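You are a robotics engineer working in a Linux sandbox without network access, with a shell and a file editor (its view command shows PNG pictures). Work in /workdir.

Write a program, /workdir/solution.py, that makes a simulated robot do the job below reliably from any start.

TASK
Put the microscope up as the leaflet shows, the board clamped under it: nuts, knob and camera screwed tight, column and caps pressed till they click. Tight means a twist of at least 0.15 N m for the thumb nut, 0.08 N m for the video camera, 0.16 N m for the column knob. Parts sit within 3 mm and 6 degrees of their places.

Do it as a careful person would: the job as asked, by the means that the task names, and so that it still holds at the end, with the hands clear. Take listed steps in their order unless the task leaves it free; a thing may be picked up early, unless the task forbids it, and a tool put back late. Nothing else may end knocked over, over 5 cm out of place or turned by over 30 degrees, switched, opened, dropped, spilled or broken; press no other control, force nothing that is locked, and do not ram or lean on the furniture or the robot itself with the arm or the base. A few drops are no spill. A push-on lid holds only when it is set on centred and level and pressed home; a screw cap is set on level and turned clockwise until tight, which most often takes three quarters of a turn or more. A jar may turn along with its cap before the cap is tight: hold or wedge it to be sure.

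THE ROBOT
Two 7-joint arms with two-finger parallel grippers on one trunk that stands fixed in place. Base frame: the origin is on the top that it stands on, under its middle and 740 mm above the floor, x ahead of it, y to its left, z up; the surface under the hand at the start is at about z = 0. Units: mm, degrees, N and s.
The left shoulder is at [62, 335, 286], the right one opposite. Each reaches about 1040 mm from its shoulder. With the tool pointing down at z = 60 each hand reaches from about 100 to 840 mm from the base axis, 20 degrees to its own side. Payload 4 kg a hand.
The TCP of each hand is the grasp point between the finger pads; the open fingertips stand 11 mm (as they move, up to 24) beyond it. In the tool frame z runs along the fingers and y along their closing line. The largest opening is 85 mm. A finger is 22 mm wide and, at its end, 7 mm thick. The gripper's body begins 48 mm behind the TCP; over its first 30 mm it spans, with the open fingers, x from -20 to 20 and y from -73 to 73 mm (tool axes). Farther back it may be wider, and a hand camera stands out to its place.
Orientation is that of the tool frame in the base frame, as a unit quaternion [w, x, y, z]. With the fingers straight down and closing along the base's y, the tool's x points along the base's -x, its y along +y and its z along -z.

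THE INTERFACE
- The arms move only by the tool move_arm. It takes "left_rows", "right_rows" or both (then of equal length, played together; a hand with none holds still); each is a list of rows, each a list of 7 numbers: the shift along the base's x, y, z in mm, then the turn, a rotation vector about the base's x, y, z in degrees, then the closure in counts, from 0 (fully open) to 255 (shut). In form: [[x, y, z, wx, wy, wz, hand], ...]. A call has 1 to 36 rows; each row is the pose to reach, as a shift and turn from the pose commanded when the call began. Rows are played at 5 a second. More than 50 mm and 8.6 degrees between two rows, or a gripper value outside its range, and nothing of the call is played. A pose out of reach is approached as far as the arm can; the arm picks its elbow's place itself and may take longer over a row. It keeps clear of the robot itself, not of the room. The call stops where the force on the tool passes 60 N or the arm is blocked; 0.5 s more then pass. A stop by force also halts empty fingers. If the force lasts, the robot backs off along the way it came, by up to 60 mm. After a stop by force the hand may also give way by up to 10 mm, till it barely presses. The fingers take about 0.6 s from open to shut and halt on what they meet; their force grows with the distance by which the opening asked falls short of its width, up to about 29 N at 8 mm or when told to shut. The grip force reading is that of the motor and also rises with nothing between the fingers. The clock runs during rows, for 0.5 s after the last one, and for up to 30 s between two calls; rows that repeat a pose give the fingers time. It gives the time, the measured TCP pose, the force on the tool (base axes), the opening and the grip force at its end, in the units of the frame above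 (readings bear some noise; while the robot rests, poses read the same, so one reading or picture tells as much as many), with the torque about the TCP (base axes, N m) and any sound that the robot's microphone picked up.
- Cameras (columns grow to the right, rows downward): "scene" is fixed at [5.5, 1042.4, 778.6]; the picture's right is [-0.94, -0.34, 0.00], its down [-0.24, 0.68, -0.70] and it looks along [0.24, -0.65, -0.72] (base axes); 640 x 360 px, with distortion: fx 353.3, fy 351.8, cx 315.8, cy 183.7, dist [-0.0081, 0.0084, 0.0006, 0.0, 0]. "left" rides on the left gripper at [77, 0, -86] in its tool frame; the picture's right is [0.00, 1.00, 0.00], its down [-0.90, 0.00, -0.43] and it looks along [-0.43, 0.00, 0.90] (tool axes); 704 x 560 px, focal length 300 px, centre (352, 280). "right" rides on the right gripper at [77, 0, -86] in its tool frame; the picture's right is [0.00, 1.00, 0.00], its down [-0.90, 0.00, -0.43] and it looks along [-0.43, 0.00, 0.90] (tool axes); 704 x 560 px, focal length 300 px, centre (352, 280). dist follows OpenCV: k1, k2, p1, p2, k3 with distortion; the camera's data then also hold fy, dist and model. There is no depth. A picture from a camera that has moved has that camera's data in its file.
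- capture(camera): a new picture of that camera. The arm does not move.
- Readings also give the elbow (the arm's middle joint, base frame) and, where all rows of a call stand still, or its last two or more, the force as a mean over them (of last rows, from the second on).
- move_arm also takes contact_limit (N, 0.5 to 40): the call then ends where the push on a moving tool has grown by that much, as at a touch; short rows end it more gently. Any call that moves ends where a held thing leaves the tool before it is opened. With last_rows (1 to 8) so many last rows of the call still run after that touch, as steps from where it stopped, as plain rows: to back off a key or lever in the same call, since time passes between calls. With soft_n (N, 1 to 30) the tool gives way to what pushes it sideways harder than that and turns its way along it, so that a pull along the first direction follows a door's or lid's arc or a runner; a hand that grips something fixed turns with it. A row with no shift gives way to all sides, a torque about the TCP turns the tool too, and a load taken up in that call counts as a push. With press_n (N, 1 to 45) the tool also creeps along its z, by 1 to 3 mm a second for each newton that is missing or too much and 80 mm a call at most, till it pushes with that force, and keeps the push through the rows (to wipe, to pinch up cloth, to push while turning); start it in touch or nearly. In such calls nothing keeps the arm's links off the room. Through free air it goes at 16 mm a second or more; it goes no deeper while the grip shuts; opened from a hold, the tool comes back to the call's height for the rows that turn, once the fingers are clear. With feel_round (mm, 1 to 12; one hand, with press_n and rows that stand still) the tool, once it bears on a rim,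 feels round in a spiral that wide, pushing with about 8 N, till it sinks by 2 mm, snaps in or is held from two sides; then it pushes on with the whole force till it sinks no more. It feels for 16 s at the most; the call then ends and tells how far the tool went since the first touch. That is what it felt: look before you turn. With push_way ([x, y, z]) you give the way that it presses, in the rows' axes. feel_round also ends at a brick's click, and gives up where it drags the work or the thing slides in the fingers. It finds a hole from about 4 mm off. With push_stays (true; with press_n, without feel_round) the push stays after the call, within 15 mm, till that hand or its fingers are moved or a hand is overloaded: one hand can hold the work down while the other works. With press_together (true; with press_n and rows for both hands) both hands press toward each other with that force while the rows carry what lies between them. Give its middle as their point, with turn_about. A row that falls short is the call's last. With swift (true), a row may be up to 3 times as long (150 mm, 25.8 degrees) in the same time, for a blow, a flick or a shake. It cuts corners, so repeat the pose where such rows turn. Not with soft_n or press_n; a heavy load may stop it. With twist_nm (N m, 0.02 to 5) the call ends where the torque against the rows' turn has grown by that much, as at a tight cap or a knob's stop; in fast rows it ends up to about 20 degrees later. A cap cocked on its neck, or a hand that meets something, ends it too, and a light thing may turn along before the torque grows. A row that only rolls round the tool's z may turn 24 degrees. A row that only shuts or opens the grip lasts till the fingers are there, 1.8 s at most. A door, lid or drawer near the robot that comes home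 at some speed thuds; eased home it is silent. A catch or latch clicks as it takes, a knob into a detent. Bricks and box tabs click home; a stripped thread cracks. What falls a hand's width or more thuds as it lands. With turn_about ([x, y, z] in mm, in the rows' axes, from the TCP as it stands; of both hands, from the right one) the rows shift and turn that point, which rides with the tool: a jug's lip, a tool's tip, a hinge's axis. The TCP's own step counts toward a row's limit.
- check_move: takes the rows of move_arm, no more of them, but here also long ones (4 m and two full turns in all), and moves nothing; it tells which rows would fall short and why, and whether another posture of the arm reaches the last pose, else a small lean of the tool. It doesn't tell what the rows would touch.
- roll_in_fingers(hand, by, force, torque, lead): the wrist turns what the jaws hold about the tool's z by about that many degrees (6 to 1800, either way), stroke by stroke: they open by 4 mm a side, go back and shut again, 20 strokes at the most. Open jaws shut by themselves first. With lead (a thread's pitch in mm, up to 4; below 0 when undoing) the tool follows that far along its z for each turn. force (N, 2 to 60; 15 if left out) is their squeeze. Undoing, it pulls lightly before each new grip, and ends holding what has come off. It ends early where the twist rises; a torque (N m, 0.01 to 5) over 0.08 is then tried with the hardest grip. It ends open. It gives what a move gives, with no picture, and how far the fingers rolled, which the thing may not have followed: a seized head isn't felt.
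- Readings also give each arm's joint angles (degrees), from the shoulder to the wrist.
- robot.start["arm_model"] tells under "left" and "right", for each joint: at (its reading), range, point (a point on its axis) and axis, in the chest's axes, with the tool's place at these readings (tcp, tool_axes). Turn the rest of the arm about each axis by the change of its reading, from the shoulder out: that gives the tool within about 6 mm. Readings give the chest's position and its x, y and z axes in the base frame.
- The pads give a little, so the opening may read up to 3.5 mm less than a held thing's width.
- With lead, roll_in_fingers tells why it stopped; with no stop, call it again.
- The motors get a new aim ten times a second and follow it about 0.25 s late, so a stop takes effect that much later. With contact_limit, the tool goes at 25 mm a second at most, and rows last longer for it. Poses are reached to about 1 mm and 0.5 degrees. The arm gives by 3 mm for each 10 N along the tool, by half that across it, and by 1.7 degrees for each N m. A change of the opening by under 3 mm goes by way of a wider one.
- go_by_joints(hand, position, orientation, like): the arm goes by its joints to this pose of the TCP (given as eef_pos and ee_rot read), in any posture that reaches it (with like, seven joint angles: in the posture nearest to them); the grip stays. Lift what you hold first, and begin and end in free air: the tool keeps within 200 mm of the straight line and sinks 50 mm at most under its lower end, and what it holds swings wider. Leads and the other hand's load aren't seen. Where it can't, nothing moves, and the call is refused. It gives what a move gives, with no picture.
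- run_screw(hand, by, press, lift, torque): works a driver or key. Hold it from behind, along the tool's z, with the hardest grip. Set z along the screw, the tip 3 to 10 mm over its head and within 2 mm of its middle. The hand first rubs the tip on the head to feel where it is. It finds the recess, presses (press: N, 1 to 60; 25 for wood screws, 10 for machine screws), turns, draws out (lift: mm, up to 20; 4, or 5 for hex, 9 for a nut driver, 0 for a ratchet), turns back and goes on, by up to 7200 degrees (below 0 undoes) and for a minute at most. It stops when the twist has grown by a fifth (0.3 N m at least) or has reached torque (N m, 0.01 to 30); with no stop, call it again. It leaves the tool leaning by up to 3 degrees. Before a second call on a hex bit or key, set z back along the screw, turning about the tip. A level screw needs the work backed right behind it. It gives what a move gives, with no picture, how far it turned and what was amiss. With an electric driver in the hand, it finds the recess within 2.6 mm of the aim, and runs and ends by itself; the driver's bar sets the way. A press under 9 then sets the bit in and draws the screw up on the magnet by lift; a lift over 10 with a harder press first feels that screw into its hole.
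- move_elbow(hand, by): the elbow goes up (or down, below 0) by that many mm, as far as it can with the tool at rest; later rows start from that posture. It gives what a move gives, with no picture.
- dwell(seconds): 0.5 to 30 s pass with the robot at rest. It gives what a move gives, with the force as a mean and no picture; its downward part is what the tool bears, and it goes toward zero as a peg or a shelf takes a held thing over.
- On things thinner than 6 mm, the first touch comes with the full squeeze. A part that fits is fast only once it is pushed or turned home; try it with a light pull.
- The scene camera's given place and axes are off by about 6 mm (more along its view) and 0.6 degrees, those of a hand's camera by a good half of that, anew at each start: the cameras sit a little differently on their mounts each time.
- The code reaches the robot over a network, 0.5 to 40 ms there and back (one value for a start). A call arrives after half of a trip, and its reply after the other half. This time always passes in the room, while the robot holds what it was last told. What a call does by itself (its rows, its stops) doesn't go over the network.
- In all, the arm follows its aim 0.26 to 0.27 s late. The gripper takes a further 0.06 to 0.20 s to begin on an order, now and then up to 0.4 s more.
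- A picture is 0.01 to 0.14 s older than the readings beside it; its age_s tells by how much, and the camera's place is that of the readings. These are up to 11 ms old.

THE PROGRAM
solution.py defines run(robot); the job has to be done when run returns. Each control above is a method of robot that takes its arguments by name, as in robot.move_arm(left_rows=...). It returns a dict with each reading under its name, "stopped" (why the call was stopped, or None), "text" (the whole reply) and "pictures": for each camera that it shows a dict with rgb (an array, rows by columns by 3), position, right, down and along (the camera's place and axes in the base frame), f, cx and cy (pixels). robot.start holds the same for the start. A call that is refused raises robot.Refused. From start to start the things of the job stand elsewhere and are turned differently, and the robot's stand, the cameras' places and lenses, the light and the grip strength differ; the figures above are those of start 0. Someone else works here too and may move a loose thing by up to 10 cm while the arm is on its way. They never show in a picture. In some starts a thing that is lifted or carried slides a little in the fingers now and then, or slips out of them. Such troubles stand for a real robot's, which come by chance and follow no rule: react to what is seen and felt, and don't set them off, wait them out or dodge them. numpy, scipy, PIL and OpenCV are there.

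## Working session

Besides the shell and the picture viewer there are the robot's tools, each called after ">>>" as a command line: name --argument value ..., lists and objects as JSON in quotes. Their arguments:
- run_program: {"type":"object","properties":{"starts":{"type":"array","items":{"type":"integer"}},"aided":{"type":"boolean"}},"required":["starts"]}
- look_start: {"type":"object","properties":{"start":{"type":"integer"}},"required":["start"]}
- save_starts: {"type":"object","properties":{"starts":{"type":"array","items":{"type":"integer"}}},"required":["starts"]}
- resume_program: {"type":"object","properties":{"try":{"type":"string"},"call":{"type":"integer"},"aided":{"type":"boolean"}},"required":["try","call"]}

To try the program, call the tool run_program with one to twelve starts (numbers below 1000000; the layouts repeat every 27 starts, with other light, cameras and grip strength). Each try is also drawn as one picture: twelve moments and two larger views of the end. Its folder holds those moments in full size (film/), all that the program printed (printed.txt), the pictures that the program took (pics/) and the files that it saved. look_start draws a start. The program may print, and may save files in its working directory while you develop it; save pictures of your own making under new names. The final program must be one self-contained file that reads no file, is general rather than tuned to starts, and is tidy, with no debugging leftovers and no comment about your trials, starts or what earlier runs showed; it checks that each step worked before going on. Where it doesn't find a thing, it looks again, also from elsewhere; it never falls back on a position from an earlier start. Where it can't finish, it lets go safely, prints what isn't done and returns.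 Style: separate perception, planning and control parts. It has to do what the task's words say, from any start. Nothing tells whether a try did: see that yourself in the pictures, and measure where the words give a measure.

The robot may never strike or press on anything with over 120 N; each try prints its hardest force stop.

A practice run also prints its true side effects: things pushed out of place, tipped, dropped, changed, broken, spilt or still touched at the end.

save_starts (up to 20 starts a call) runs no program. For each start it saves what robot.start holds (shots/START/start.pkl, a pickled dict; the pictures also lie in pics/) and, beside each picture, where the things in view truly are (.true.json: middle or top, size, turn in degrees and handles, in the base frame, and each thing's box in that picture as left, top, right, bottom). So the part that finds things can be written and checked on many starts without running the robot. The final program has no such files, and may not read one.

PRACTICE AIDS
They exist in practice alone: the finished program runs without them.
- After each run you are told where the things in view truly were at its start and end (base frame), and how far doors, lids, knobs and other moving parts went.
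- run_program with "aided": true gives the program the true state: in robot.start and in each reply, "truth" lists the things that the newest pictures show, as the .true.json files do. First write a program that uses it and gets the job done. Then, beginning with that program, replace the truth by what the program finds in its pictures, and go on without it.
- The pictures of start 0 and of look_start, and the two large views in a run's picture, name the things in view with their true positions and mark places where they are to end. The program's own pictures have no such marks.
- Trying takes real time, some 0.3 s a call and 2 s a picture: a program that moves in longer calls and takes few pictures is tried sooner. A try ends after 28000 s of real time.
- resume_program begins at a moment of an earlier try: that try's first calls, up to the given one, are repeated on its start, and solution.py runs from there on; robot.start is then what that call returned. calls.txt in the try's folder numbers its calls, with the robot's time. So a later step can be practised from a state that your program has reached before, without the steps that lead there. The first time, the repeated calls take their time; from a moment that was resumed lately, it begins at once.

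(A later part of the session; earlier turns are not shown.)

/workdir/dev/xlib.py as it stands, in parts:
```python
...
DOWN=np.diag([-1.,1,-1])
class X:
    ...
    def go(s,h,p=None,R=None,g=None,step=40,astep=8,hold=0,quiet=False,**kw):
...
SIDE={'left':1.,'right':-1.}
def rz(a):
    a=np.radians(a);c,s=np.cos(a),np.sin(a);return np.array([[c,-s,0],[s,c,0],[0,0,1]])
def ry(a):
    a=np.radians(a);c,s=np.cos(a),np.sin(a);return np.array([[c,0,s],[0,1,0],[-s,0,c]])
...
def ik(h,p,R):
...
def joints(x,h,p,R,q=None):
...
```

```bash
cd /workdir; cat $(ls -d runs/* | tail -1)/log.txt | sed 's/ F \[.*\] op/ op/; s/stop None pics \[\]//'
```

```text
wall 1797940451.9650583 2 /workdir/runs/006_start2
bench 0.0693972110748291
J right [ 200 -700  350] err [ 0.  -0.4  0.2] like [ -69.   11.    0.   86.   -0.   83. -111.] q [-70.6, 11.7, -1.1, 85.3, -0.1, 83.3, -110.4] dqmax 54 fkerr [-0.1  0.4  0. ] dt 3.3 wall 1.9 None
[]
J left [400 330 400] err [0.  0.  0.1] like [ -0.   3.   0.  86.   0.  91. 140.] q [3.6, 3.4, 4.3, 85.9, -0.4, 90.7, 140.6] dqmax 53 fkerr [0.2 0.1 0.2] dt 3.1 wall 1.6 None
[]
J left [400   0 380] err [ 0.  -0.1  0.2] like [44. 22.  0. 65.  0. 93. 56.] q [44.5, 22.5, 0.8, 64.8, -0.2, 93.0, 56.3] dqmax 85 fkerr [ 0.1  0.4 -0.3] dt 4.9 wall 2.9 None
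J left [400   0 380] err [-0.2 -0.2 -0.4] like [ 44.  22.   0.  65.   0.  93. -64.] q [44.4, 22.2, 0.6, 65.3, -0.2, 92.4, -63.7] dqmax 120 fkerr [-0.   0.   0.1] dt 6.8 wall 3.0 None
J left [410   0 380] err [ 0.1 -0.5 -0.2] like [ 43.  23.   0.  63.   0.  93. -63.] q [43.7, 23.4, 0.8, 63.5, -0.3, 93.1, -62.8] dqmax 2 fkerr [-0.3  0.  -0.3] dt 0.8 wall 1.0 None
J left [400   0 380] err [ 0.2 -0.   0.1] like [ 44.  22.   0.  65.   0.  93. 136.] q [42.2, 22.4, -3.0, 65.0, 1.2, 92.6, 134.9] dqmax 199 fkerr [-0.   0.1  0. ] dt 10.6 wall 4.7 None
0.7014036178588867 {'stopped': None, 'text': 'every row is in reach', 'every row is in reach': '', 'truth': [{'name': 'microscope foot', 'centre': [266.0, -186.0, 20.0], 'size': [200.0, 150.0, 40.0], 'yaw': -92.0, 'tilt': 0, 'foot_top_z': [0.0, 40.0]}, {'name': 'stage plate', 'centre': [263.0, 34.0, 6.0], 'size': [116.0, 54.0, 12.0], 'yaw': -92.0, 'tilt': 0, 'foot_top_z': [0.0, 12.0]}, {'name': 'logic board', 'centre': [222.0, 163.0, 15.0], 'size': [52.0, 28.0, 5.0], 'yaw': -90.0, 'tilt': 0, 'foot_top_z': [12.0, 17.0]}, {'name': 'board clamp', 'centre': [102.0, 7.0, 5.0], 'size': [33.0, 16.0, 10.0], 'yaw': -34.0, 'tilt': 0, 'foot_top_z': [0.0, 10.0]}, {'name': 'column spacer', 'centre': [477.0, 214.0, 12.0], 'size': [36.0, 28.0, 24.0], 'yaw': 135.0, 'tilt': 0, 'foot_top_z': [0.0, 24.0]}, {'name': 'board clamp', 'centre': [77.0, 57.0, 5.0], 'size': [33.0, 16.0, 10.0], 'yaw': -83.0, 'tilt': 0, 'foot_top_z': [0.0, 10.0]}, {'name': 'column spacer', 'centre': [555.0, 102.0, 12.0], 'size': [36.0, 28.0, 24.0], 'yaw': 132.0, 'tilt': 0, 'foot_top_z': [0.0, 24.0]}, {'name': 'ring light', 'centre': [207.0, -364.0, 12.0], 'size': [58.0, 113.0, 24.0], 'yaw': 116.0, 'tilt': 0, 'foot_top_z': [0.0, 24.0]}, {'name': 'lens arm', 'centre': [380.0, -425.0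, 15.0], 'size': [46.0, 107.0, 30.0], 'yaw': -150.0, 'tilt': 0, 'foot_top_z': [0.0, 30.0]}, {'name': 'zoom lens', 'centre': [102.0, -494.0, 38.0], 'size': [40.0, 40.0, 76.0], 'yaw': 23.0, 'tilt': 0, 'foot_top_z': [0.0, 76.0]}, {'name': 'screen bracket', 'centre': [412.0, -137.0, 10.0], 'size': [134.0, 28.0, 20.0], 'yaw': -96.0, 'tilt': 0, 'foot_top_z': [0.0, 20.0]}, {'name': 'small screen', 'centre': [477.0, -510.0, 55.0], 'size': [128.0, 14.0, 96.0], 'yaw': -90.0, 'tilt': 0, 'foot_top_z': [7.0, 103.0]}, {'name': 'side lamp', 'centre': [482.0, -90.0, 8.0], 'size': [39.0, 18.0, 74.0], 'yaw': 63.0, 'tilt': 88, 'foot_top_z': [-3.0, 19.0]}, {'name': 'thumb nut', 'centre': [391.0, 142.0, 7.0], 'size': [25.0, 25.0, 13.0], 'yaw': 76.0, 'tilt': 0, 'foot_top_z': [0.0, 13.0]}, {'name': 'dimmer cap', 'centre': [329.0, 112.0, 8.0], 'size': [22.0, 22.0, 16.0], 'yaw': -128.0, 'tilt': 0, 'foot_top_z': [0.0, 16.0]}, {'name': 'thumb nut', 'centre': [440.0, 279.0, 7.0], 'size': [25.0, 25.0, 13.0], 'yaw': -113.0, 'tilt': 0, 'foot_top_z': [0.0, 13.0]}], 'pictures': {}}
0.10764455795288086 {'stopped': None, 'text': 'every row is in reach', 'every row is in reach': '', 'truth': [{'name': 'microscope foot', 'centre': [266.0, -186.0, 20.0], 'size': [200.0, 150.0, 40.0], 'yaw': -92.0, 'tilt': 0, 'foot_top_z': [0.0, 40.0]}, {'name': 'stage plate', 'centre': [263.0, 34.0, 6.0], 'size': [116.0, 54.0, 12.0], 'yaw': -92.0, 'tilt': 0, 'foot_top_z': [0.0, 12.0]}, {'name': 'logic board', 'centre': [222.0, 163.0, 15.0], 'size': [52.0, 28.0, 5.0], 'yaw': -90.0, 'tilt': 0, 'foot_top_z': [12.0, 17.0]}, {'name': 'board clamp', 'centre': [102.0, 7.0, 5.0], 'size': [33.0, 16.0, 10.0], 'yaw': -34.0, 'tilt': 0, 'foot_top_z': [0.0, 10.0]}, {'name': 'column spacer', 'centre': [477.0, 214.0, 12.0], 'size': [36.0, 28.0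, 24.0], 'yaw': 135.0, 'tilt': 0, 'foot_top_z': [0.0, 24.0]}, {'name': 'board clamp', 'centre': [77.0, 57.0, 5.0], 'size': [33.0, 16.0, 10.0], 'yaw': -83.0, 'tilt': 0, 'foot_top_z': [0.0, 10.0]}, {'name': 'column spacer', 'centre': [555.0, 102.0, 12.0], 'size': [36.0, 28.0, 24.0], 'yaw': 132.0, 'tilt': 0, 'foot_top_z': [0.0, 24.0]}, {'name': 'ring light', 'centre': [207.0, -364.0, 12.0], 'size': [58.0, 113.0, 24.0], 'yaw': 116.0, 'tilt': 0, 'foot_top_z': [0.0, 24.0]}, {'name': 'lens arm', 'centre': [380.0, -425.0, 15.0], 'size': [46.0, 107.0, 30.0], 'yaw': -150.0, 'tilt': 0, 'foot_top_z': [0.0, 30.0]}, {'name': 'zoom lens', 'centre': [102.0, -494.0, 38.0], 'size': [40.0, 40.0, 76.0], 'yaw': 23.0, 'tilt': 0, 'foot_top_z': [0.0, 76.0]}, {'name': 'screen bracket', 'centre': [412.0, -137.0, 10.0], 'size': [134.0, 28.0, 20.0], 'yaw': -96.0, 'tilt': 0, 'foot_top_z': [0.0, 20.0]}, {'name': 'small screen', 'centre': [477.0, -510.0, 55.0], 'size': [128.0, 14.0, 96.0], 'yaw': -90.0, 'tilt': 0, 'foot_top_z': [7.0, 103.0]}, {'name': 'side lamp', 'centre': [482.0, -90.0, 8.0], 'size': [39.0, 18.0, 74.0], 'yaw': 63.0, 'tilt': 88, 'foot_top_z': [-3.0, 19.0]}, {'name': 'thumb nut', 'centre': [391.0, 142.0, 7.0], 'size': [25.0, 25.0, 13.0], 'yaw': 76.0, 'tilt': 0, 'foot_top_z': [0.0, 13.0]}, {'name': 'dimmer cap', 'centre': [329.0, 112.0, 8.0], 'size': [22.0, 22.0, 16.0], 'yaw': -128.0, 'tilt': 0, 'foot_top_z': [0.0, 16.0]}, {'name': 'thumb nut', 'centre': [440.0, 279.0, 7.0], 'size': [25.0, 25.0, 13.0], 'yaw': -113.0, 'tilt': 0, 'foot_top_z': [0.0, 13.0]}], 'pictures': {}}
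0.48386096954345703 {'stopped': None, 'text': "left hand would fall short: row 2 (row 2: the arm would meet the robot's body; short by 160.0 mm and 0.0 degrees; no clear posture reaches the last pose from here; it does with the tool turned by [-21.0, 21.0, 0.0] degrees about the base axes)", 'left hand would fall short': "row 2 (row 2: the arm would meet the robot's body; short by 160.0 mm and 0.0 degrees; no clear posture reaches the last pose from here; it does with the tool turned by [-21.0, 21.0, 0.0] degrees about the base axes)", 'truth': [{'name': 'microscope foot', 'centre': [266.0, -186.0, 20.0], 'size': [200.0, 150.0, 40.0], 'yaw': -92.0, 'tilt': 0, 'foot_top_z': [0.0, 40.0]}, {'name': 'stage plate', 'centre': [263.0, 34.0, 6.0], 'size': [116.0, 54.0, 12.0], 'yaw': -92.0, 'tilt': 0, 'foot_top_z': [0.0, 12.0]}, {'name': 'logic board', 'centre': [222.0, 163.0, 15.0], 'size': [52.0, 28.0, 5.0], 'yaw': -90.0, 'tilt': 0, 'foot_top_z': [12.0, 17.0]}, {'name': 'board clamp', 'centre': [102.0, 7.0, 5.0], 'size': [33.0, 16.0, 10.0], 'yaw': -34.0, 'tilt': 0, 'foot_top_z': [0.0, 10.0]}, {'name': 'column spacer', 'centre': [477.0, 214.0, 12.0], 'size': [36.0, 28.0, 24.0], 'yaw': 135.0, 'tilt': 0, 'foot_top_z': [0.0, 24.0]}, {'name': 'board clamp', 'centre': [77.0, 57.0, 5.0], 'size': [33.0, 16.0, 10.0], 'yaw': -83.0, 'tilt': 0, 'foot_top_z': [0.0, 10.0]}, {'name': 'column spacer', 'centre': [555.0, 102.0, 12.0], 'size': [36.0, 28.0, 24.0], 'yaw': 132.0, 'tilt': 0, 'foot_top_z': [0.0, 24.0]}, {'name': 'ring light', 'centre': [207.0, -364.0, 12.0], 'size': [58.0, 113.0, 24.0], 'yaw': 116.0, 'tilt': 0, 'foot_top_z': [0.0, 24.0]}, {'name': 'lens arm', 'centre': [380.0, -425.0, 15.0], 'size': [46.0, 107.0, 30.0], 'yaw': -150.0, 'tilt': 0, 'foot_top_z': [0.0, 30.0]}, {'name': 'zoom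 lens', 'centre': [102.0, -494.0, 38.0], 'size': [40.0, 40.0, 76.0], 'yaw': 23.0, 'tilt': 0, 'foot_top_z': [0.0, 76.0]}, {'name': 'screen bracket', 'centre': [412.0, -137.0, 10.0], 'size': [134.0, 28.0, 20.0], 'yaw': -96.0, 'tilt': 0, 'foot_top_z': [0.0, 20.0]}, {'name': 'small screen', 'centre': [477.0, -510.0, 55.0], 'size': [128.0, 14.0, 96.0], 'yaw': -90.0, 'tilt': 0, 'foot_top_z': [7.0, 103.0]}, {'name': 'side lamp', 'centre': [482.0, -90.0, 8.0], 'size': [39.0, 18.0, 74.0], 'yaw': 63.0, 'tilt': 88, 'foot_top_z': [-3.0, 19.0]}, {'name': 'thumb nut', 'centre': [391.0, 142.0, 7.0], 'size': [25.0, 25.0, 13.0], 'yaw': 76.0, 'tilt': 0, 'foot_top_z': [0.0, 13.0]}, {'name': 'dimmer cap', 'centre': [329.0, 112.0, 8.0], 'size': [22.0, 22.0, 16.0], 'yaw': -128.0, 'tilt': 0, 'foot_top_z': [0.0, 16.0]}, {'name': 'thumb nut', 'centre': [440.0, 279.0, 7.0], 'size': [25.0, 25.0, 13.0], 'yaw': -113.0, 'tilt': 0, 'foot_top_z': [0.0, 13.0]}], 'pictures': {}}
left n 2 to [400.   0. 330.] err [ 0.2  0.1 -0.1] [0.   0.   0.34] op 85.3 q [41.7, 22.7, -3.7, 73.6, 1.5, 83.7, 134.5]  t 30.5 wall 0.53
left n 1 to [400.   0. 330.] err [ 0.2 -0.1  0.2] [0.   0.   0.23] op 85.3 q [41.7, 22.7, -3.7, 73.7, 1.5, 83.6, 134.5]  t 31.2 wall 0.39
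left n 1 to [400.   0. 330.] err [ 0.2 -0.1  0.2] [0.   0.   0.23] op 85.3 q [41.7, 22.7, -3.7, 73.6, 1.5, 83.6, 134.5]  t 31.9 wall 0.54
left n 1 to [400.   0. 330.] err [ 0.3 -0.1  0.1] [0.   0.   0.23] op 85.3 q [41.7, 22.7, -3.7, 73.6, 1.5, 83.6, 134.5]  t 32.7 wall 0.42
left n 2 to [400.   0. 330.] err [-0.6 -0.5  0.7] [-0.07 -0.04  0.34] op 85.3 q [47.9, 29.5, -2.4, 63.9, 9.0, 95.8, 129.8]  t 33.6 wall 0.51
left n 2 to [400.   0. 330.] err [ 0.2 -0.2  0.1] [-0.1  -0.22 -0.05] op 85.3 q [52.8, 37.1, -0.8, 54.5, 15.3, 107.4, 128.6]  t 34.6 wall 0.52
left n 2 to [400.   0. 330.] err [ 0.7 -0.3  0.2] [ 0.   -0.18  0.18] op 85.3 q [62.9, 45.8, 18.5, 44.8, 12.1, 117.5, 136.2]  t 35.8 wall 1.24
left n 2 to [400.   0. 330.] err [ 0.3 -0.6 -0.1] [-11.53   0.21   0.09] op 85.3 q [67.0, 47.4, 30.6, 44.5, 5.6, 117.6, 141.4]  t 36.8 wall 0.49
left n 1 to [400.   0. 330.] err [ 0.4 -0.5 -0.1] [-11.38   0.21   0.09] op 85.3 q [66.9, 47.3, 30.5, 44.5, 5.7, 117.6, 141.3]  t 38.5 wall 0.72
left n 6 to [400.   0. 330.] err [-0.8 -0.3  0.1] [-11.36   0.     0.  ] op 85.3 q [56.4, 17.6, 25.3, 83.6, -17.6, 74.9, 151.3]  t 40.2 wall 0.88
left n 1 to [400.   0. 330.] err [-0.5 -0.  -0.2] [-11.25   0.     0.  ] op 85.3 q [56.4, 17.6, 25.4, 83.5, -17.6, 74.9, 151.3]  t 41.9 wall 1.31
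left n 2 to [400.   0. 330.] err [ 0.3 -0.5 -0.2] [-8.77 -7.47  0.22] op 85.3 q [83.8, 19.2, 56.9, 88.1, -20.9, 70.9, 115.0]  t 43.1 wall 0.70
left n 2 to [400.   0. 330.] err [-0.2 -0.4  1. ] [ -1.96 -11.24   0.22] op 85.3 q [98.7, 35.3, 88.3, 86.0, -34.7, 80.9, 87.4]  t 44.2 wall 0.60
left n 2 to [400.   0. 330.] err [ 0.1 -0.3  0.4] [ 5.58 -9.84  0.38] op 85.3 q [95.3, 46.9, 97.5, 79.1, -40.9, 93.9, 52.2]  t 45.4 wall 0.66
left n 6 to [400.   0. 330.] err [ 0.5 -0.4  0.9] [-11.48  -0.23   0.  ] op 85.3 q [45.4, 16.9, 10.1, 83.2, -12.6, 73.6, 146.9]  t 47.7 wall 1.84
left n 13 to [400. 600. 330.] err [0.7 1.5 0. ] [ -2.18 -10.97   0.05] op 85.3 q [-6.7, 15.6, 51.1, 90.3, -23.1, 76.3, 161.2]  t 51.0 wall 1.52
left n 1 to [400. 600. 330.] err [0.6 1.  0. ] [ -2.2  -11.13   0.05] op 65.3 q [-6.7, 15.5, 51.1, 90.4, -23.1, 76.2, 161.1]  t 51.9 wall 0.99
left n 1 to [400. 600. 330.] err [ 0.6  1.  -0.1] [ -2.18 -10.97   0.05] op 44.9 q [-6.6, 15.5, 51.1, 90.4, -23.1, 76.2, 161.1]  t 52.8 wall 0.44
left n 1 to [400. 600. 330.] err [ 0.6  1.3 -0.2] [ -1.86 -11.     0.05] op 25.2 q [-6.4, 15.3, 51.1, 90.6, -22.8, 75.8, 160.9]  t 53.8 wall 0.46
left n 1 to [400. 600. 330.] err [ 0.7  1.3 -0.3] [ -1.86 -11.     0.05] op 15.4 q [-6.4, 15.3, 51.1, 90.6, -22.8, 75.8, 160.9]  t 54.7 wall 0.44
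left n 1 to [400. 600. 330.] err [ 0.5  1.  -0.4] [ -1.86 -11.     0.05] op 8.9 q [-6.4, 15.3, 51.0, 90.7, -22.7, 75.7, 160.9]  t 55.6 wall 0.44
left n 1 to [400. 600. 330.] err [ 0.5  1.  -0.5] [ -1.86 -11.     0.05] op 0.0 q [-6.4, 15.3, 51.0, 90.7, -22.7, 75.7, 160.9]  t 56.5 wall 0.46
left n 5 to [400.   0. 330.] err [ 4.7 -1.9 -2.1] [-10.76  -3.76   0.02] op 0.0 q [47.9, 15.9, 10.7, 85.1, -9.6, 69.8, 124.7]  t 59.0 wall 1.81
left n 1 to [400.   0. 330.] err [ 2.6 -2.5 -2.2] [-10.76  -3.76   0.02] op 0.0 q [48.2, 15.7, 10.6, 85.4, -9.5, 69.7, 124.3]  t 60.5 wall 0.70
left n 1 to [400.2   0.  330. ] err [ 1.7 -1.2 -0.7] [-10.74  -3.87   0.02] op 0.0 q [48.1, 15.5, 10.6, 85.5, -9.4, 69.8, 124.4]  t 61.2 wall 0.40
left n 1 to [400.4   0.  330. ] err [ 1.5 -1.3 -1. ] [-10.76  -3.76   0.02] op 0.0 q [48.1, 15.5, 10.6, 85.4, -9.4, 69.8, 124.4]  t 62.0 wall 0.40
left n 1 to [400.6   0.  330. ] err [ 1.3 -1.3 -0.9] [-10.76  -3.76   0.02] op 0.0 q [48.1, 15.5, 10.6, 85.4, -9.4, 69.8, 124.4]  t 62.7 wall 0.95
left n 1 to [401.   0. 330.] err [ 1.1 -0.2  0.1] [-10.74  -3.87   0.02] op 0.0 q [48.0, 15.4, 10.6, 85.4, -9.4, 70.0, 124.5]  t 63.4 wall 0.40
wall 1797940489.2992113
```

```bash
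cd /workdir
python3 - <<'E'
import pickle,numpy as np
c=pickle.load(open('shots/7/start.pkl','rb'))['pictures']['scene']
for n,u,v,z in (('col',195,160,10),('knob',461,184,15),('cam',505,204,25),('cap',349,143,10)):
    d=c['along']+c['right']*(u-c['cx'])/c['f']+c['down']*(v-c['cy'])/c['fy'];print(n,(c['position']+d*(z-c['position'][2])/d[2]).round())
E
cat >> dev/xlib.py <<'E'
SPH=np.array([[0,46,0,16],[0,-46,0,16],[0,58,-38,20],[0,-58,-38,20],[0,45,-70,28],[0,-45,-70,28],[0,0,-100,45],[0,0,-150,48],[0,0,-200,48],[0,0,-250,50],[0,0,-310,60],[82,0,-97,32],[55,22,-165,32],[55,-22,-165,32]],float)
def clear(p,R,obs):
    c=p+SPH[:,:3]@R.T;r=SPH[:,3];m=(c[:,2]-r).min()
    for x,y,rad,h in obs:
        a=np.hypot(c[:,0]-x,c[:,1]-y)-rad;b=c[:,2]-h
        m=min(m,(np.hypot(np.maximum(a,0),np.maximum(b,0))-r).min())
    m=min(m,((523-c[:,0])*.87+c[:,2]*.5-r).min())
    return m
def view_pose(t,d,el,az,roll=0):
    R=rz(az)@ry(-(90-el))@DOWN@rz(roll)
    v=R@np.array([-.12,0,1]);v/=np.linalg.norm(v)
    return np.array(t)-v*d-R@np.array([77,0,-86.]),R
def shoot(x,h,name,t,d,obs,views):
    for el,az,*ro in views:
        for dd in (d,d+25,d+50):
            p,R=view_pose(t,dd,el,az,*ro);up=np.array([p[0],p[1],max(p[2],190)])
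            c=[q for q in ik(h,up,R) if any(np.abs(np.array(q)-k).max()<45 for k in ik(h,p,R))]
            if clear(p,R,obs)>8 and c: break
        else: continue
        q=min(c,key=lambda v:np.abs(np.array(v)-x.last[h+'_joint angles']).sum())
        if joints(x,h,up,R,q) is None: continue
        x.go(h,p,hold=1,quiet=True);r=x.r.capture(camera=h)
        pic=dict(r['pictures'][h]);pic.update(name=name,hand=h,tcp=x.last[h+'_eef_pos'],quat=x.last[h+'_ee_rot'],el=el,az=az)
        x.n=getattr(x,'n',0)+1
        pickle.dump(pic,open(f'v_{name}_{x.n:03d}.pkl','wb'))
        x.go(h,up,quiet=True)
E
cat dev/xlib.py > solution.py; cat >> solution.py <<'E'
def run(robot):
    import os,sys; sys.stdout=open('log.txt','w',buffering=1)
    k=(int(os.getcwd().split('start')[-1])-7)//27
    x=X(robot);t0=time.time()
    obs=[(217,94,115,42),(319,299,25,25),(358,-274,22,78),(458,-220,20,105),(458,-175,20,105),(458,-265,20,105),(0,0,75,160),(-60,0,60,900),(60,330,60,400),(60,-330,60,400),(170,-290,30,55),(111,-80,55,32),(250,-111,55,26),(470,-420,70,80),(270,-470,70,85)]
    V=[(90,0),(90,90),(90,180),(90,270)]+[(e,a) for a,e in zip(range(0,360,45),[35,55]*4)]
    jobs=[('left',[('stage',(220,302,6),130),('board',(265,413,15),110)]),
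          ('left',[('clamp',(357,351,5),100),('column',(425,425,8),135)]),
          ('left',[('spacer',(319,299,12),110),('lamp',(403,183,9),110)]),
          ('right',[('foot',(217,94,20),170),('post',(0,0,60),300)]),
          ('right',[('ring',(250,-111,12),130),('arm',(111,-80,15),130)]),
          ('right',[('bracket',(372,-64,10),130),('screen',(458,-220,50),170)]),
          ('right',[('zoom',(358,-274,40),130),('nutcap',(365,55,7),110)]),
          ('left',[('knob',(250,-200,10),110),('camera',(170,-290,25),130)])]
    h,js=jobs[k]
    o='right' if h=='left' else 'left';s=SIDE[o]
    joints(x,o,[150,750*s,330],rz(0)@DOWN)
    for n,t,d in js: shoot(x,h,n,t,d,obs,V)
    print('wall',t0,time.time()-t0)
E
```

```text
col [444. 418.  10.]
knob [ 218. -193.   15.]
cam [ 143. -273.   25.]
cap [390.  39.  10.]
```

```bash
cd /workdir; python3 - <<'E'
import pickle,numpy as np
c=pickle.load(open('shots/7/start.pkl','rb'))['pictures']['scene']
for n,u,v,z in (('l',213,126,0),('l',388,102,0),('teal',518,72,50),('cell',525,108,20),('bat',592,150,40),('nut',344,163,10),('cap',108,160,10)):
    d=c['along']+c['right']*(u-c['cx'])/c['f']+c['down']*(v-c['cy'])/c['fy'];print(n,(c['position']+d*(z-c['position'][2])/d[2]).round())
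E
sed -i "s/(425,425,8)/(440,418,8)/; s/(250,-200,10)/(216,-193,10)/; s/(170,-290,/(141,-273,/g" solution.py
```

```text
l [526. 358.   0.]
l [476. -91.   0.]
teal [ 451. -415.   50.]
cell [ 364. -414.   20.]
bat [ 213. -517.   40.]
nut [343.  65.  10.]
cap [499. 625.  10.]
```

```bash
cd /workdir; sed -i "s/((523-c\[:,0\])/((np.where((c[:,1]>-140)\&(c[:,1]<400),470+(c[:,1]+91)*.111,np.where(c[:,1]<-290,515,680))-c[:,0])/; s/(470,-420,70,80),(270,-470,70,85)/(450,-415,70,80),(213,-517,80,85)/" solution.py
```

```text
(no output)
```

>>> run_program --starts '[7,34,61,88,115,142,169,196]'

```text
start 7: the program ran to its end; ended at 97 s after 49 calls; force stops 0; side effects: none; picture: runs/007_start7/film.png
truly, at the start (base frame, mm): microscope foot middle [217.0, 94.0, 20.0], turned 90.0 degrees; stage plate middle [220.0, 302.0, 6.0], turned 11.0 degrees; logic board middle [265.0, 413.0, 15.0], turned -60.0 degrees; board clamp middle [357.0, 351.0, 5.0], turned 46.0 degrees; column spacer middle [319.0, 299.0, 12.0], turned 175.0 degrees; column spacer middle [131.0, 452.0, 12.0], turned -117.0 degrees; ring light middle [250.0, -111.0, 12.0], turned -84.0 degrees; lens arm middle [111.0, -80.0, 15.0], turned -94.0 degrees; zoom lens middle [358.0, -274.0, 38.0], turned -115.0 degrees; screen bracket middle [372.0, -64.0, 10.0], turned -87.0 degrees; small screen middle [458.0, -220.0, 55.0], turned -95.0 degrees; side lamp middle [403.0, 183.0, 9.0], turned -125.0 degrees; side lamp middle [512.0, -159.0, 8.0], turned -179.0 degrees; thumb nut middle [337.0, 67.0, 7.0], turned 46.0 degrees; dimmer cap middle [426.0, 544.0, 8.0], turned -76.0 degrees; thumb nut middle [462.0, 264.0, 7.0], turned 73.0 degrees
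truly, at the end (base frame, mm): microscope foot middle [217.0, 94.0, 20.0], turned 90.0 degrees; stage plate middle [220.0, 302.0, 6.0], turned 11.0 degrees; logic board middle [265.0, 413.0, 15.0], turned -60.0 degrees; board clamp middle [357.0, 351.0, 5.0], turned 46.0 degrees; column spacer middle [319.0, 299.0, 12.0], turned 175.0 degrees; column spacer middle [131.0, 452.0, 12.0], turned -117.0 degrees; ring light middle [250.0, -111.0, 12.0], turned -84.0 degrees; lens arm middle [111.0, -80.0, 15.0], turned -94.0 degrees; zoom lens middle [358.0, -274.0, 38.0], turned -115.0 degrees; screen bracket middle [372.0, -64.0, 10.0], turned -87.0 degrees; small screen middle [458.0, -220.0, 55.0], turned -95.0 degrees; side lamp middle [403.0, 183.0, 9.0], turned -125.0 degrees; side lamp middle [512.0, -159.0, 8.0], turned -179.0 degrees; thumb nut middle [337.0, 67.0, 7.0], turned 46.0 degrees; dimmer cap middle [426.0, 544.0, 8.0], turned -76.0 degrees; thumb nut middle [462.0, 264.0, 7.0], turned 73.0 degrees

start 34: the program ran to its end; ended at 162 s after 69 calls; force stops 0; side effects: none; picture: runs/007_start34/film.png
truly, at the start (base frame, mm): microscope foot middle [217.0, 94.0, 20.0], turned 90.0 degrees; stage plate middle [220.0, 302.0, 6.0], turned 11.0 degrees; logic board middle [265.0, 413.0, 15.0], turned -60.0 degrees; board clamp middle [357.0, 351.0, 5.0], turned 46.0 degrees; column spacer middle [319.0, 299.0, 12.0], turned 175.0 degrees; ring light middle [250.0, -111.0, 12.0], turned -84.0 degrees; lens arm middle [111.0, -80.0, 15.0], turned -94.0 degrees; zoom lens middle [358.0, -274.0, 38.0], turned -115.0 degrees; screen bracket middle [372.0, -64.0, 10.0], turned -87.0 degrees; small screen middle [458.0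, -220.0, 55.0], turned -95.0 degrees; side lamp middle [403.0, 183.0, 9.0], turned -125.0 degrees; side lamp middle [512.0, -159.0, 8.0], turned -179.0 degrees; thumb nut middle [337.0, 67.0, 7.0], turned 46.0 degrees; dimmer cap middle [426.0, 544.0, 8.0], turned -76.0 degrees; thumb nut middle [462.0, 264.0, 7.0], turned 73.0 degrees; dimmer cap middle [386.0, 36.0, 8.0], turned 143.0 degrees
truly, at the end (base frame, mm): microscope foot middle [217.0, 94.0, 20.0], turned 90.0 degrees; stage plate middle [220.0, 302.0, 6.0], turned 11.0 degrees; logic board middle [265.0, 413.0, 15.0], turned -60.0 degrees; board clamp middle [357.0, 351.0, 5.0], turned 46.0 degrees; column spacer middle [319.0, 299.0, 12.0], turned 175.0 degrees; board clamp middle [216.0, 513.0, 5.0], turned -112.0 degrees; column spacer middle [131.0, 452.0, 12.0], turned -117.0 degrees; ring light middle [250.0, -111.0, 12.0], turned -84.0 degrees; lens arm middle [111.0, -80.0, 15.0], turned -94.0 degrees; zoom lens middle [358.0, -274.0, 38.0], turned -115.0 degrees; screen bracket middle [372.0, -64.0, 10.0], turned -87.0 degrees; small screen middle [458.0, -220.0, 55.0], turned -95.0 degrees; side lamp middle [403.0, 183.0, 9.0], turned -125.0 degrees; side lamp middle [512.0, -159.0, 8.0], turned -179.0 degrees; thumb nut middle [337.0, 67.0, 7.0], turned 46.0 degrees; dimmer cap middle [426.0, 544.0, 8.0], turned -76.0 degrees

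start 61: the program ran to its end; ended at 141 s after 65 calls; force stops 0; side effects: none; picture: runs/007_start61/film.png
truly, at the start (base frame, mm): microscope foot middle [217.0, 94.0, 20.0], turned 90.0 degrees; stage plate middle [220.0, 302.0, 6.0], turned 11.0 degrees; logic board middle [265.0, 413.0, 15.0], turned -60.0 degrees; board clamp middle [357.0, 351.0, 5.0], turned 46.0 degrees; column spacer middle [319.0, 299.0, 12.0], turned 175.0 degrees; board clamp middle [216.0, 513.0, 5.0], turned -112.0 degrees; column spacer middle [131.0, 452.0, 12.0], turned -117.0 degrees; ring light middle [250.0, -111.0, 12.0], turned -84.0 degrees; lens arm middle [111.0, -80.0, 15.0], turned -94.0 degrees; zoom lens middle [358.0, -274.0, 38.0], turned -115.0 degrees; screen bracket middle [372.0, -64.0, 10.0], turned -87.0 degrees; small screen middle [458.0, -220.0, 55.0], turned -95.0 degrees; side lamp middle [403.0, 183.0, 9.0], turned -125.0 degrees; side lamp middle [512.0, -159.0, 8.0], turned -179.0 degrees; thumb nut middle [337.0, 67.0, 7.0], turned 46.0 degrees; dimmer cap middle [426.0, 544.0, 8.0], turned -76.0 degrees
truly, at the end (base frame, mm): microscope foot middle [217.0, 94.0, 20.0], turned 90.0 degrees; stage plate middle [220.0, 302.0, 6.0], turned 11.0 degrees; logic board middle [265.0, 413.0, 15.0], turned -60.0 degrees; board clamp middle [357.0, 351.0, 5.0], turned 46.0 degrees; column spacer middle [319.0, 299.0, 12.0], turned 175.0 degrees; board clamp middle [216.0, 513.0, 5.0], turned -112.0 degrees; column spacer middle [131.0, 452.0, 12.0], turned -117.0 degrees; ring light middle [250.0, -111.0, 12.0], turned -84.0 degrees; lens arm middle [111.0, -80.0, 15.0], turned -94.0 degrees; zoom lens middle [358.0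, -274.0, 38.0], turned -115.0 degrees; screen bracket middle [372.0, -64.0, 10.0], turned -87.0 degrees; small screen middle [458.0, -220.0, 55.0], turned -95.0 degrees; side lamp middle [403.0, 183.0, 9.0], turned -125.0 degrees; side lamp middle [512.0, -159.0, 8.0], turned -179.0 degrees; thumb nut middle [337.0, 67.0, 7.0], turned 46.0 degrees; dimmer cap middle [426.0, 544.0, 8.0], turned -76.0 degrees

start 88: the program ran to its end; ended at 101 s after 49 calls; force stops 0; side effects: none; picture: runs/007_start88/film.png
truly, at the start (base frame, mm): microscope foot middle [217.0, 94.0, 20.0], turned 90.0 degrees; stage plate middle [220.0, 302.0, 6.0], turned 11.0 degrees; logic board middle [265.0, 413.0, 15.0], turned -60.0 degrees; board clamp middle [357.0, 351.0, 5.0], turned 46.0 degrees; column spacer middle [319.0, 299.0, 12.0], turned 175.0 degrees; board clamp middle [216.0, 513.0, 5.0], turned -112.0 degrees; ring light middle [250.0, -111.0, 12.0], turned -84.0 degrees; lens arm middle [111.0, -80.0, 15.0], turned -94.0 degrees; zoom lens middle [358.0, -274.0, 38.0], turned -115.0 degrees; screen bracket middle [372.0, -64.0, 10.0], turned -87.0 degrees; small screen middle [458.0, -220.0, 55.0], turned -95.0 degrees; side lamp middle [403.0, 183.0, 9.0], turned -125.0 degrees; side lamp middle [512.0, -159.0, 8.0], turned -179.0 degrees; thumb nut middle [337.0, 67.0, 7.0], turned 46.0 degrees; dimmer cap middle [426.0, 544.0, 8.0], turned -76.0 degrees; thumb nut middle [462.0, 264.0, 7.0], turned 73.0 degrees
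truly, at the end (base frame, mm): microscope foot middle [217.0, 94.0, 20.0], turned 90.0 degrees; stage plate middle [220.0, 302.0, 6.0], turned 11.0 degrees; logic board middle [265.0, 413.0, 15.0], turned -60.0 degrees; board clamp middle [357.0, 351.0, 5.0], turned 46.0 degrees; column spacer middle [319.0, 299.0, 12.0], turned 175.0 degrees; board clamp middle [216.0, 513.0, 5.0], turned -112.0 degrees; ring light middle [250.0, -111.0, 12.0], turned -84.0 degrees; lens arm middle [111.0, -80.0, 15.0], turned -94.0 degrees; screen bracket middle [372.0, -64.0, 10.0], turned -87.0 degrees; small screen middle [458.0, -220.0, 55.0], turned -95.0 degrees; side lamp middle [403.0, 183.0, 9.0], turned -125.0 degrees; dimmer cap middle [426.0, 544.0, 8.0], turned -76.0 degrees; thumb nut middle [462.0, 264.0, 7.0], turned 73.0 degrees; dimmer cap middle [386.0, 36.0, 8.0], turned 143.0 degrees; column middle [440.0, 412.0, 8.0], turned -12.0 degrees; video camera middle [140.0, -272.0, 20.0], turned 0.0 degrees

start 115: the program ran to its end; ended at 96 s after 45 calls; force stops 0; side effects: none; picture: runs/007_start115/film.png
truly, at the start (base frame, mm): microscope foot middle [217.0, 94.0, 20.0], turned 90.0 degrees; stage plate middle [220.0, 302.0, 6.0], turned 11.0 degrees; logic board middle [265.0, 413.0, 15.0], turned -60.0 degrees; board clamp middle [357.0, 351.0, 5.0], turned 46.0 degrees; column spacer middle [319.0, 299.0, 12.0], turned 175.0 degrees; board clamp middle [216.0, 513.0, 5.0], turned -112.0 degrees; column spacer middle [131.0, 452.0, 12.0], turned -117.0 degrees; ring light middle [250.0, -111.0, 12.0], turned -84.0 degrees; lens arm middle [111.0, -80.0, 15.0], turned -94.0 degrees; zoom lens middle [358.0, -274.0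, 38.0], turned -115.0 degrees; screen bracket middle [372.0, -64.0, 10.0], turned -87.0 degrees; small screen middle [458.0, -220.0, 55.0], turned -95.0 degrees; side lamp middle [403.0, 183.0, 9.0], turned -125.0 degrees; side lamp middle [512.0, -159.0, 8.0], turned -179.0 degrees; thumb nut middle [337.0, 67.0, 7.0], turned 46.0 degrees; dimmer cap middle [426.0, 544.0, 8.0], turned -76.0 degrees
truly, at the end (base frame, mm): microscope foot middle [217.0, 94.0, 20.0], turned 90.0 degrees; stage plate middle [220.0, 302.0, 6.0], turned 11.0 degrees; logic board middle [265.0, 413.0, 15.0], turned -60.0 degrees; board clamp middle [357.0, 351.0, 5.0], turned 46.0 degrees; column spacer middle [319.0, 299.0, 12.0], turned 175.0 degrees; board clamp middle [216.0, 513.0, 5.0], turned -112.0 degrees; column spacer middle [131.0, 452.0, 12.0], turned -117.0 degrees; ring light middle [250.0, -111.0, 12.0], turned -84.0 degrees; lens arm middle [111.0, -80.0, 15.0], turned -94.0 degrees; zoom lens middle [358.0, -274.0, 38.0], turned -115.0 degrees; screen bracket middle [372.0, -64.0, 10.0], turned -87.0 degrees; small screen middle [458.0, -220.0, 55.0], turned -95.0 degrees; side lamp middle [403.0, 183.0, 9.0], turned -125.0 degrees; side lamp middle [512.0, -159.0, 8.0], turned -179.0 degrees; thumb nut middle [337.0, 67.0, 7.0], turned 46.0 degrees; dimmer cap middle [426.0, 544.0, 8.0], turned -76.0 degrees

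start 142: the program ran to its end; ended at 160 s after 77 calls; force stops 0; side effects: none; picture: runs/007_start142/film.png
truly, at the start (base frame, mm): microscope foot middle [217.0, 94.0, 20.0], turned 90.0 degrees; stage plate middle [220.0, 302.0, 6.0], turned 11.0 degrees; logic board middle [265.0, 413.0, 15.0], turned -60.0 degrees; board clamp middle [357.0, 351.0, 5.0], turned 46.0 degrees; column spacer middle [319.0, 299.0, 12.0], turned 175.0 degrees; board clamp middle [216.0, 513.0, 5.0], turned -112.0 degrees; column spacer middle [131.0, 452.0, 12.0], turned -117.0 degrees; ring light middle [250.0, -111.0, 12.0], turned -84.0 degrees; lens arm middle [111.0, -80.0, 15.0], turned -94.0 degrees; zoom lens middle [358.0, -274.0, 38.0], turned -115.0 degrees; screen bracket middle [372.0, -64.0, 10.0], turned -87.0 degrees; small screen middle [458.0, -220.0, 55.0], turned -95.0 degrees; side lamp middle [403.0, 183.0, 9.0], turned -125.0 degrees; side lamp middle [512.0, -159.0, 8.0], turned -179.0 degrees; thumb nut middle [337.0, 67.0, 7.0], turned 46.0 degrees; dimmer cap middle [426.0, 544.0, 8.0], turned -76.0 degrees
truly, at the end (base frame, mm): microscope foot middle [217.0, 94.0, 20.0], turned 90.0 degrees; stage plate middle [220.0, 302.0, 6.0], turned 11.0 degrees; logic board middle [265.0, 413.0, 15.0], turned -60.0 degrees; board clamp middle [357.0, 351.0, 5.0], turned 46.0 degrees; column spacer middle [319.0, 299.0, 12.0], turned 175.0 degrees; board clamp middle [216.0, 513.0, 5.0], turned -112.0 degrees; column spacer middle [131.0, 452.0, 12.0], turned -117.0 degrees; ring light middle [250.0, -111.0, 12.0], turned -84.0 degrees; lens arm middle [111.0, -80.0, 15.0], turned -94.0 degrees; zoom lens middle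 [358.0, -274.0, 38.0], turned -115.0 degrees; screen bracket middle [372.0, -64.0, 10.0], turned -87.0 degrees; small screen middle [458.0, -220.0, 55.0], turned -95.0 degrees; side lamp middle [403.0, 183.0, 9.0], turned -125.0 degrees; side lamp middle [512.0, -159.0, 8.0], turned -179.0 degrees; thumb nut middle [337.0, 67.0, 7.0], turned 46.0 degrees; dimmer cap middle [426.0, 544.0, 8.0], turned -76.0 degrees

start 169: the program ran to its end; ended at 153 s after 77 calls; force stops 0; side effects: none; picture: runs/007_start169/film.png
truly, at the start (base frame, mm): microscope foot middle [217.0, 94.0, 20.0], turned 90.0 degrees; stage plate middle [220.0, 302.0, 6.0], turned 11.0 degrees; logic board middle [265.0, 413.0, 15.0], turned -60.0 degrees; board clamp middle [357.0, 351.0, 5.0], turned 46.0 degrees; column spacer middle [319.0, 299.0, 12.0], turned 175.0 degrees; board clamp middle [216.0, 513.0, 5.0], turned -112.0 degrees; column spacer middle [131.0, 452.0, 12.0], turned -117.0 degrees; ring light middle [250.0, -111.0, 12.0], turned -84.0 degrees; lens arm middle [111.0, -80.0, 15.0], turned -94.0 degrees; zoom lens middle [358.0, -274.0, 38.0], turned -115.0 degrees; screen bracket middle [372.0, -64.0, 10.0], turned -87.0 degrees; small screen middle [458.0, -220.0, 55.0], turned -95.0 degrees; side lamp middle [403.0, 183.0, 9.0], turned -125.0 degrees; side lamp middle [512.0, -159.0, 8.0], turned -179.0 degrees; thumb nut middle [337.0, 67.0, 7.0], turned 46.0 degrees; dimmer cap middle [426.0, 544.0, 8.0], turned -76.0 degrees
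truly, at the end (base frame, mm): microscope foot middle [217.0, 94.0, 20.0], turned 90.0 degrees; stage plate middle [220.0, 302.0, 6.0], turned 11.0 degrees; logic board middle [265.0, 413.0, 15.0], turned -60.0 degrees; board clamp middle [357.0, 351.0, 5.0], turned 46.0 degrees; column spacer middle [319.0, 299.0, 12.0], turned 175.0 degrees; board clamp middle [216.0, 513.0, 5.0], turned -112.0 degrees; column spacer middle [131.0, 452.0, 12.0], turned -117.0 degrees; ring light middle [250.0, -111.0, 12.0], turned -84.0 degrees; lens arm middle [111.0, -80.0, 15.0], turned -94.0 degrees; zoom lens middle [358.0, -274.0, 38.0], turned -115.0 degrees; screen bracket middle [372.0, -64.0, 10.0], turned -87.0 degrees; small screen middle [458.0, -220.0, 55.0], turned -95.0 degrees; side lamp middle [403.0, 183.0, 9.0], turned -125.0 degrees; side lamp middle [512.0, -159.0, 8.0], turned -179.0 degrees; thumb nut middle [337.0, 67.0, 7.0], turned 46.0 degrees; dimmer cap middle [426.0, 544.0, 8.0], turned -76.0 degrees

start 196: the program ran to its end; ended at 126 s after 53 calls; force stops 0; side effects: none; picture: runs/007_start196/film.png
truly, at the start (base frame, mm): microscope foot middle [217.0, 94.0, 20.0], turned 90.0 degrees; stage plate middle [220.0, 302.0, 6.0], turned 11.0 degrees; logic board middle [265.0, 413.0, 15.0], turned -60.0 degrees; board clamp middle [357.0, 351.0, 5.0], turned 46.0 degrees; column spacer middle [319.0, 299.0, 12.0], turned 175.0 degrees; board clamp middle [216.0, 513.0, 5.0], turned -112.0 degrees; column spacer middle [131.0, 452.0, 12.0], turned -117.0 degrees; ring light middle [250.0, -111.0, 12.0], turned -84.0 degrees; lens arm middle [111.0, -80.0, 15.0], turned -94.0 degrees; zoom lens middle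 [358.0, -274.0, 38.0], turned -115.0 degrees; screen bracket middle [372.0, -64.0, 10.0], turned -87.0 degrees; small screen middle [458.0, -220.0, 55.0], turned -95.0 degrees; side lamp middle [403.0, 183.0, 9.0], turned -125.0 degrees; side lamp middle [512.0, -159.0, 8.0], turned -179.0 degrees; thumb nut middle [337.0, 67.0, 7.0], turned 46.0 degrees; dimmer cap middle [426.0, 544.0, 8.0], turned -76.0 degrees
truly, at the end (base frame, mm): microscope foot middle [217.0, 94.0, 20.0], turned 90.0 degrees; stage plate middle [220.0, 302.0, 6.0], turned 11.0 degrees; logic board middle [265.0, 413.0, 15.0], turned -60.0 degrees; board clamp middle [357.0, 351.0, 5.0], turned 46.0 degrees; column spacer middle [319.0, 299.0, 12.0], turned 175.0 degrees; board clamp middle [216.0, 513.0, 5.0], turned -112.0 degrees; column spacer middle [131.0, 452.0, 12.0], turned -117.0 degrees; ring light middle [250.0, -111.0, 12.0], turned -84.0 degrees; lens arm middle [111.0, -80.0, 15.0], turned -94.0 degrees; zoom lens middle [358.0, -274.0, 38.0], turned -115.0 degrees; small screen middle [458.0, -220.0, 55.0], turned -95.0 degrees; side lamp middle [403.0, 183.0, 9.0], turned -125.0 degrees; side lamp middle [512.0, -159.0, 8.0], turned -179.0 degrees; dimmer cap middle [426.0, 544.0, 8.0], turned -76.0 degrees; thumb nut middle [462.0, 264.0, 7.0], turned 73.0 degrees; column middle [440.0, 412.0, 8.0], turned -12.0 degrees
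```

```bash
cd /workdir; for d in runs/007_*; do echo $d $(tail -1 $d/log.txt) $(ls $d | grep ^v_ | cut -d_ -f2 | uniq -c); grep refused $d/log.txt | cut -c1-250 | sort | uniq -c; done
```

```text
runs/007_start115 wall 1797940594.4701781 81.41021037101746 2 arm 9 ring
runs/007_start142 wall 1797940596.1183596 129.8760359287262 10 bracket 9 screen
runs/007_start169 wall 1797940615.984141 124.05787467956543 9 nutcap 10 zoom
runs/007_start196 wall 1797940614.3954237 98.59911179542542 3 camera 10 knob
runs/007_start34 wall 1797940611.9995525 126.92677927017212 7 clamp 10 column
runs/007_start61 wall 1797940612.562255 109.82618117332458 9 lamp 7 spacer
runs/007_start7 wall 1797940595.1551988 83.90787744522095 7 board 5 stage
runs/007_start88 wall 1797940594.3413599 86.09783053398132 8 foot 4 post
```

```bash
cd /workdir
cat > dev/crops.py <<'E'
import sys,glob,pickle,cv2,numpy as np
T=dict(stage=((220,302,6),68),board=((265,413,12),42),clamp=((357,351,5),22),column=((440,412,8),95),spacer=((319,299,12),28),lamp=((403,183,9),44),foot=((217,94,20),130),post=((0,0,80),150),ring=((250,-111,12),62),arm=((111,-80,15),62),bracket=((372,-64,10),72),screen=((458,-220,50),85),zoom=((358,-274,38),50),nutcap=((362,52,7),44),knob=((216,-193,10),30),camera=((140,-272,20),36))
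def load(n): return [pickle.load(open(f,'rb')) for f in sorted(glob.glob(f'/workdir/runs/007*/v_{n}_*.pkl'))]
def aim(v,t,r,S):
    c=np.array(v['position']);z=np.array(t)-c;d=np.linalg.norm(z);z/=d
    x=np.cross(z,[0,0,1.]) if z[2]>-.97 else -np.array(v['right']);x=x-z*(x@z);x/=np.linalg.norm(x);y=np.cross(z,x)
    K=np.array([[v['f'],0,v['cx']],[0,v['f'],v['cy']],[0,0,1]]);f=S/2*d/r;K2=np.array([[f,0,S/2],[0,f,S/2],[0,0,1]])
    H=K2@np.array([x,y,z])@np.array([v['right'],v['down'],v['along']]).T@np.linalg.inv(K)
    return cv2.warpPerspective(v['rgb'][:,:,::-1],H,(S,S),flags=cv2.INTER_CUBIC),H
def tile(ims,cols):
    while len(ims)%cols: ims.append(ims[0]*0)
    return np.vstack([np.hstack(ims[i:i+cols]) for i in range(0,len(ims),cols)])
if __name__=='__main__':
    S=int(sys.argv[1]);ims=[]
    for a in sys.argv[3:]:
        n,ks=a.split(':');V=load(n)
        for k in ks.split(','):
            im=aim(V[int(k)],*T[n],S)[0];im=(255*(im/255.)**.8).astype(np.uint8);cv2.putText(im,f'{n}{k}',(2,12),0,.45,(0,255,255),1);ims.append(im)
    cv2.imwrite('/workdir/view/a.png',tile(ims,int(sys.argv[2])))
E
cd dev; python3 -c "
from crops import *
for n in T: print(n,[(v['el'],v['az']) for v in load(n)])" | tr -d ' '; python3 crops.py 320 6 clamp:0,3,4,5,6 spacer:4 board:0,4,5,6 nutcap:4,6 lamp:0,4,6,8 knob:0,5 camera:0,2 zoom:0,4,6,8
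```

```text
stage[(35,90),(55,135),(35,180),(55,225),(35,270)]
board[(90,0),(90,90),(35,90),(55,135),(35,180),(55,225),(35,270)]
clamp[(90,90),(90,180),(90,270),(35,90),(55,135),(55,225),(35,270)]
column[(90,0),(90,90),(90,180),(90,270),(55,45),(35,90),(55,135),(55,225),(35,270),(55,315)]
spacer[(90,90),(90,270),(35,90),(55,135),(35,180),(55,225),(35,270)]
lamp[(90,0),(90,90),(90,180),(90,270),(55,45),(35,90),(55,135),(55,225),(35,270)]
foot[(90,0),(90,90),(90,180),(90,270),(55,45),(55,135),(35,180),(55,225)]
post[(35,0),(55,135),(35,180),(55,225)]
ring[(90,0),(90,90),(90,180),(90,270),(55,135),(35,180),(55,225),(35,270),(55,315)]
arm[(90,0),(35,180)]
bracket[(90,0),(90,90),(90,180),(90,270),(35,0),(35,90),(55,135),(55,225),(35,270),(55,315)]
screen[(90,0),(90,90),(90,180),(90,270),(55,45),(35,90),(55,135),(35,270),(55,315)]
zoom[(90,0),(90,90),(90,180),(90,270),(35,90),(55,135),(35,180),(55,225),(35,270),(55,315)]
nutcap[(90,0),(90,90),(90,180),(90,270),(35,0),(35,90),(55,135),(55,225),(55,315)]
knob[(90,0),(90,90),(90,180),(90,270),(35,0),(55,135),(35,180),(55,225),(35,270),(55,315)]
camera[(35,180),(55,225),(35,270)]
```

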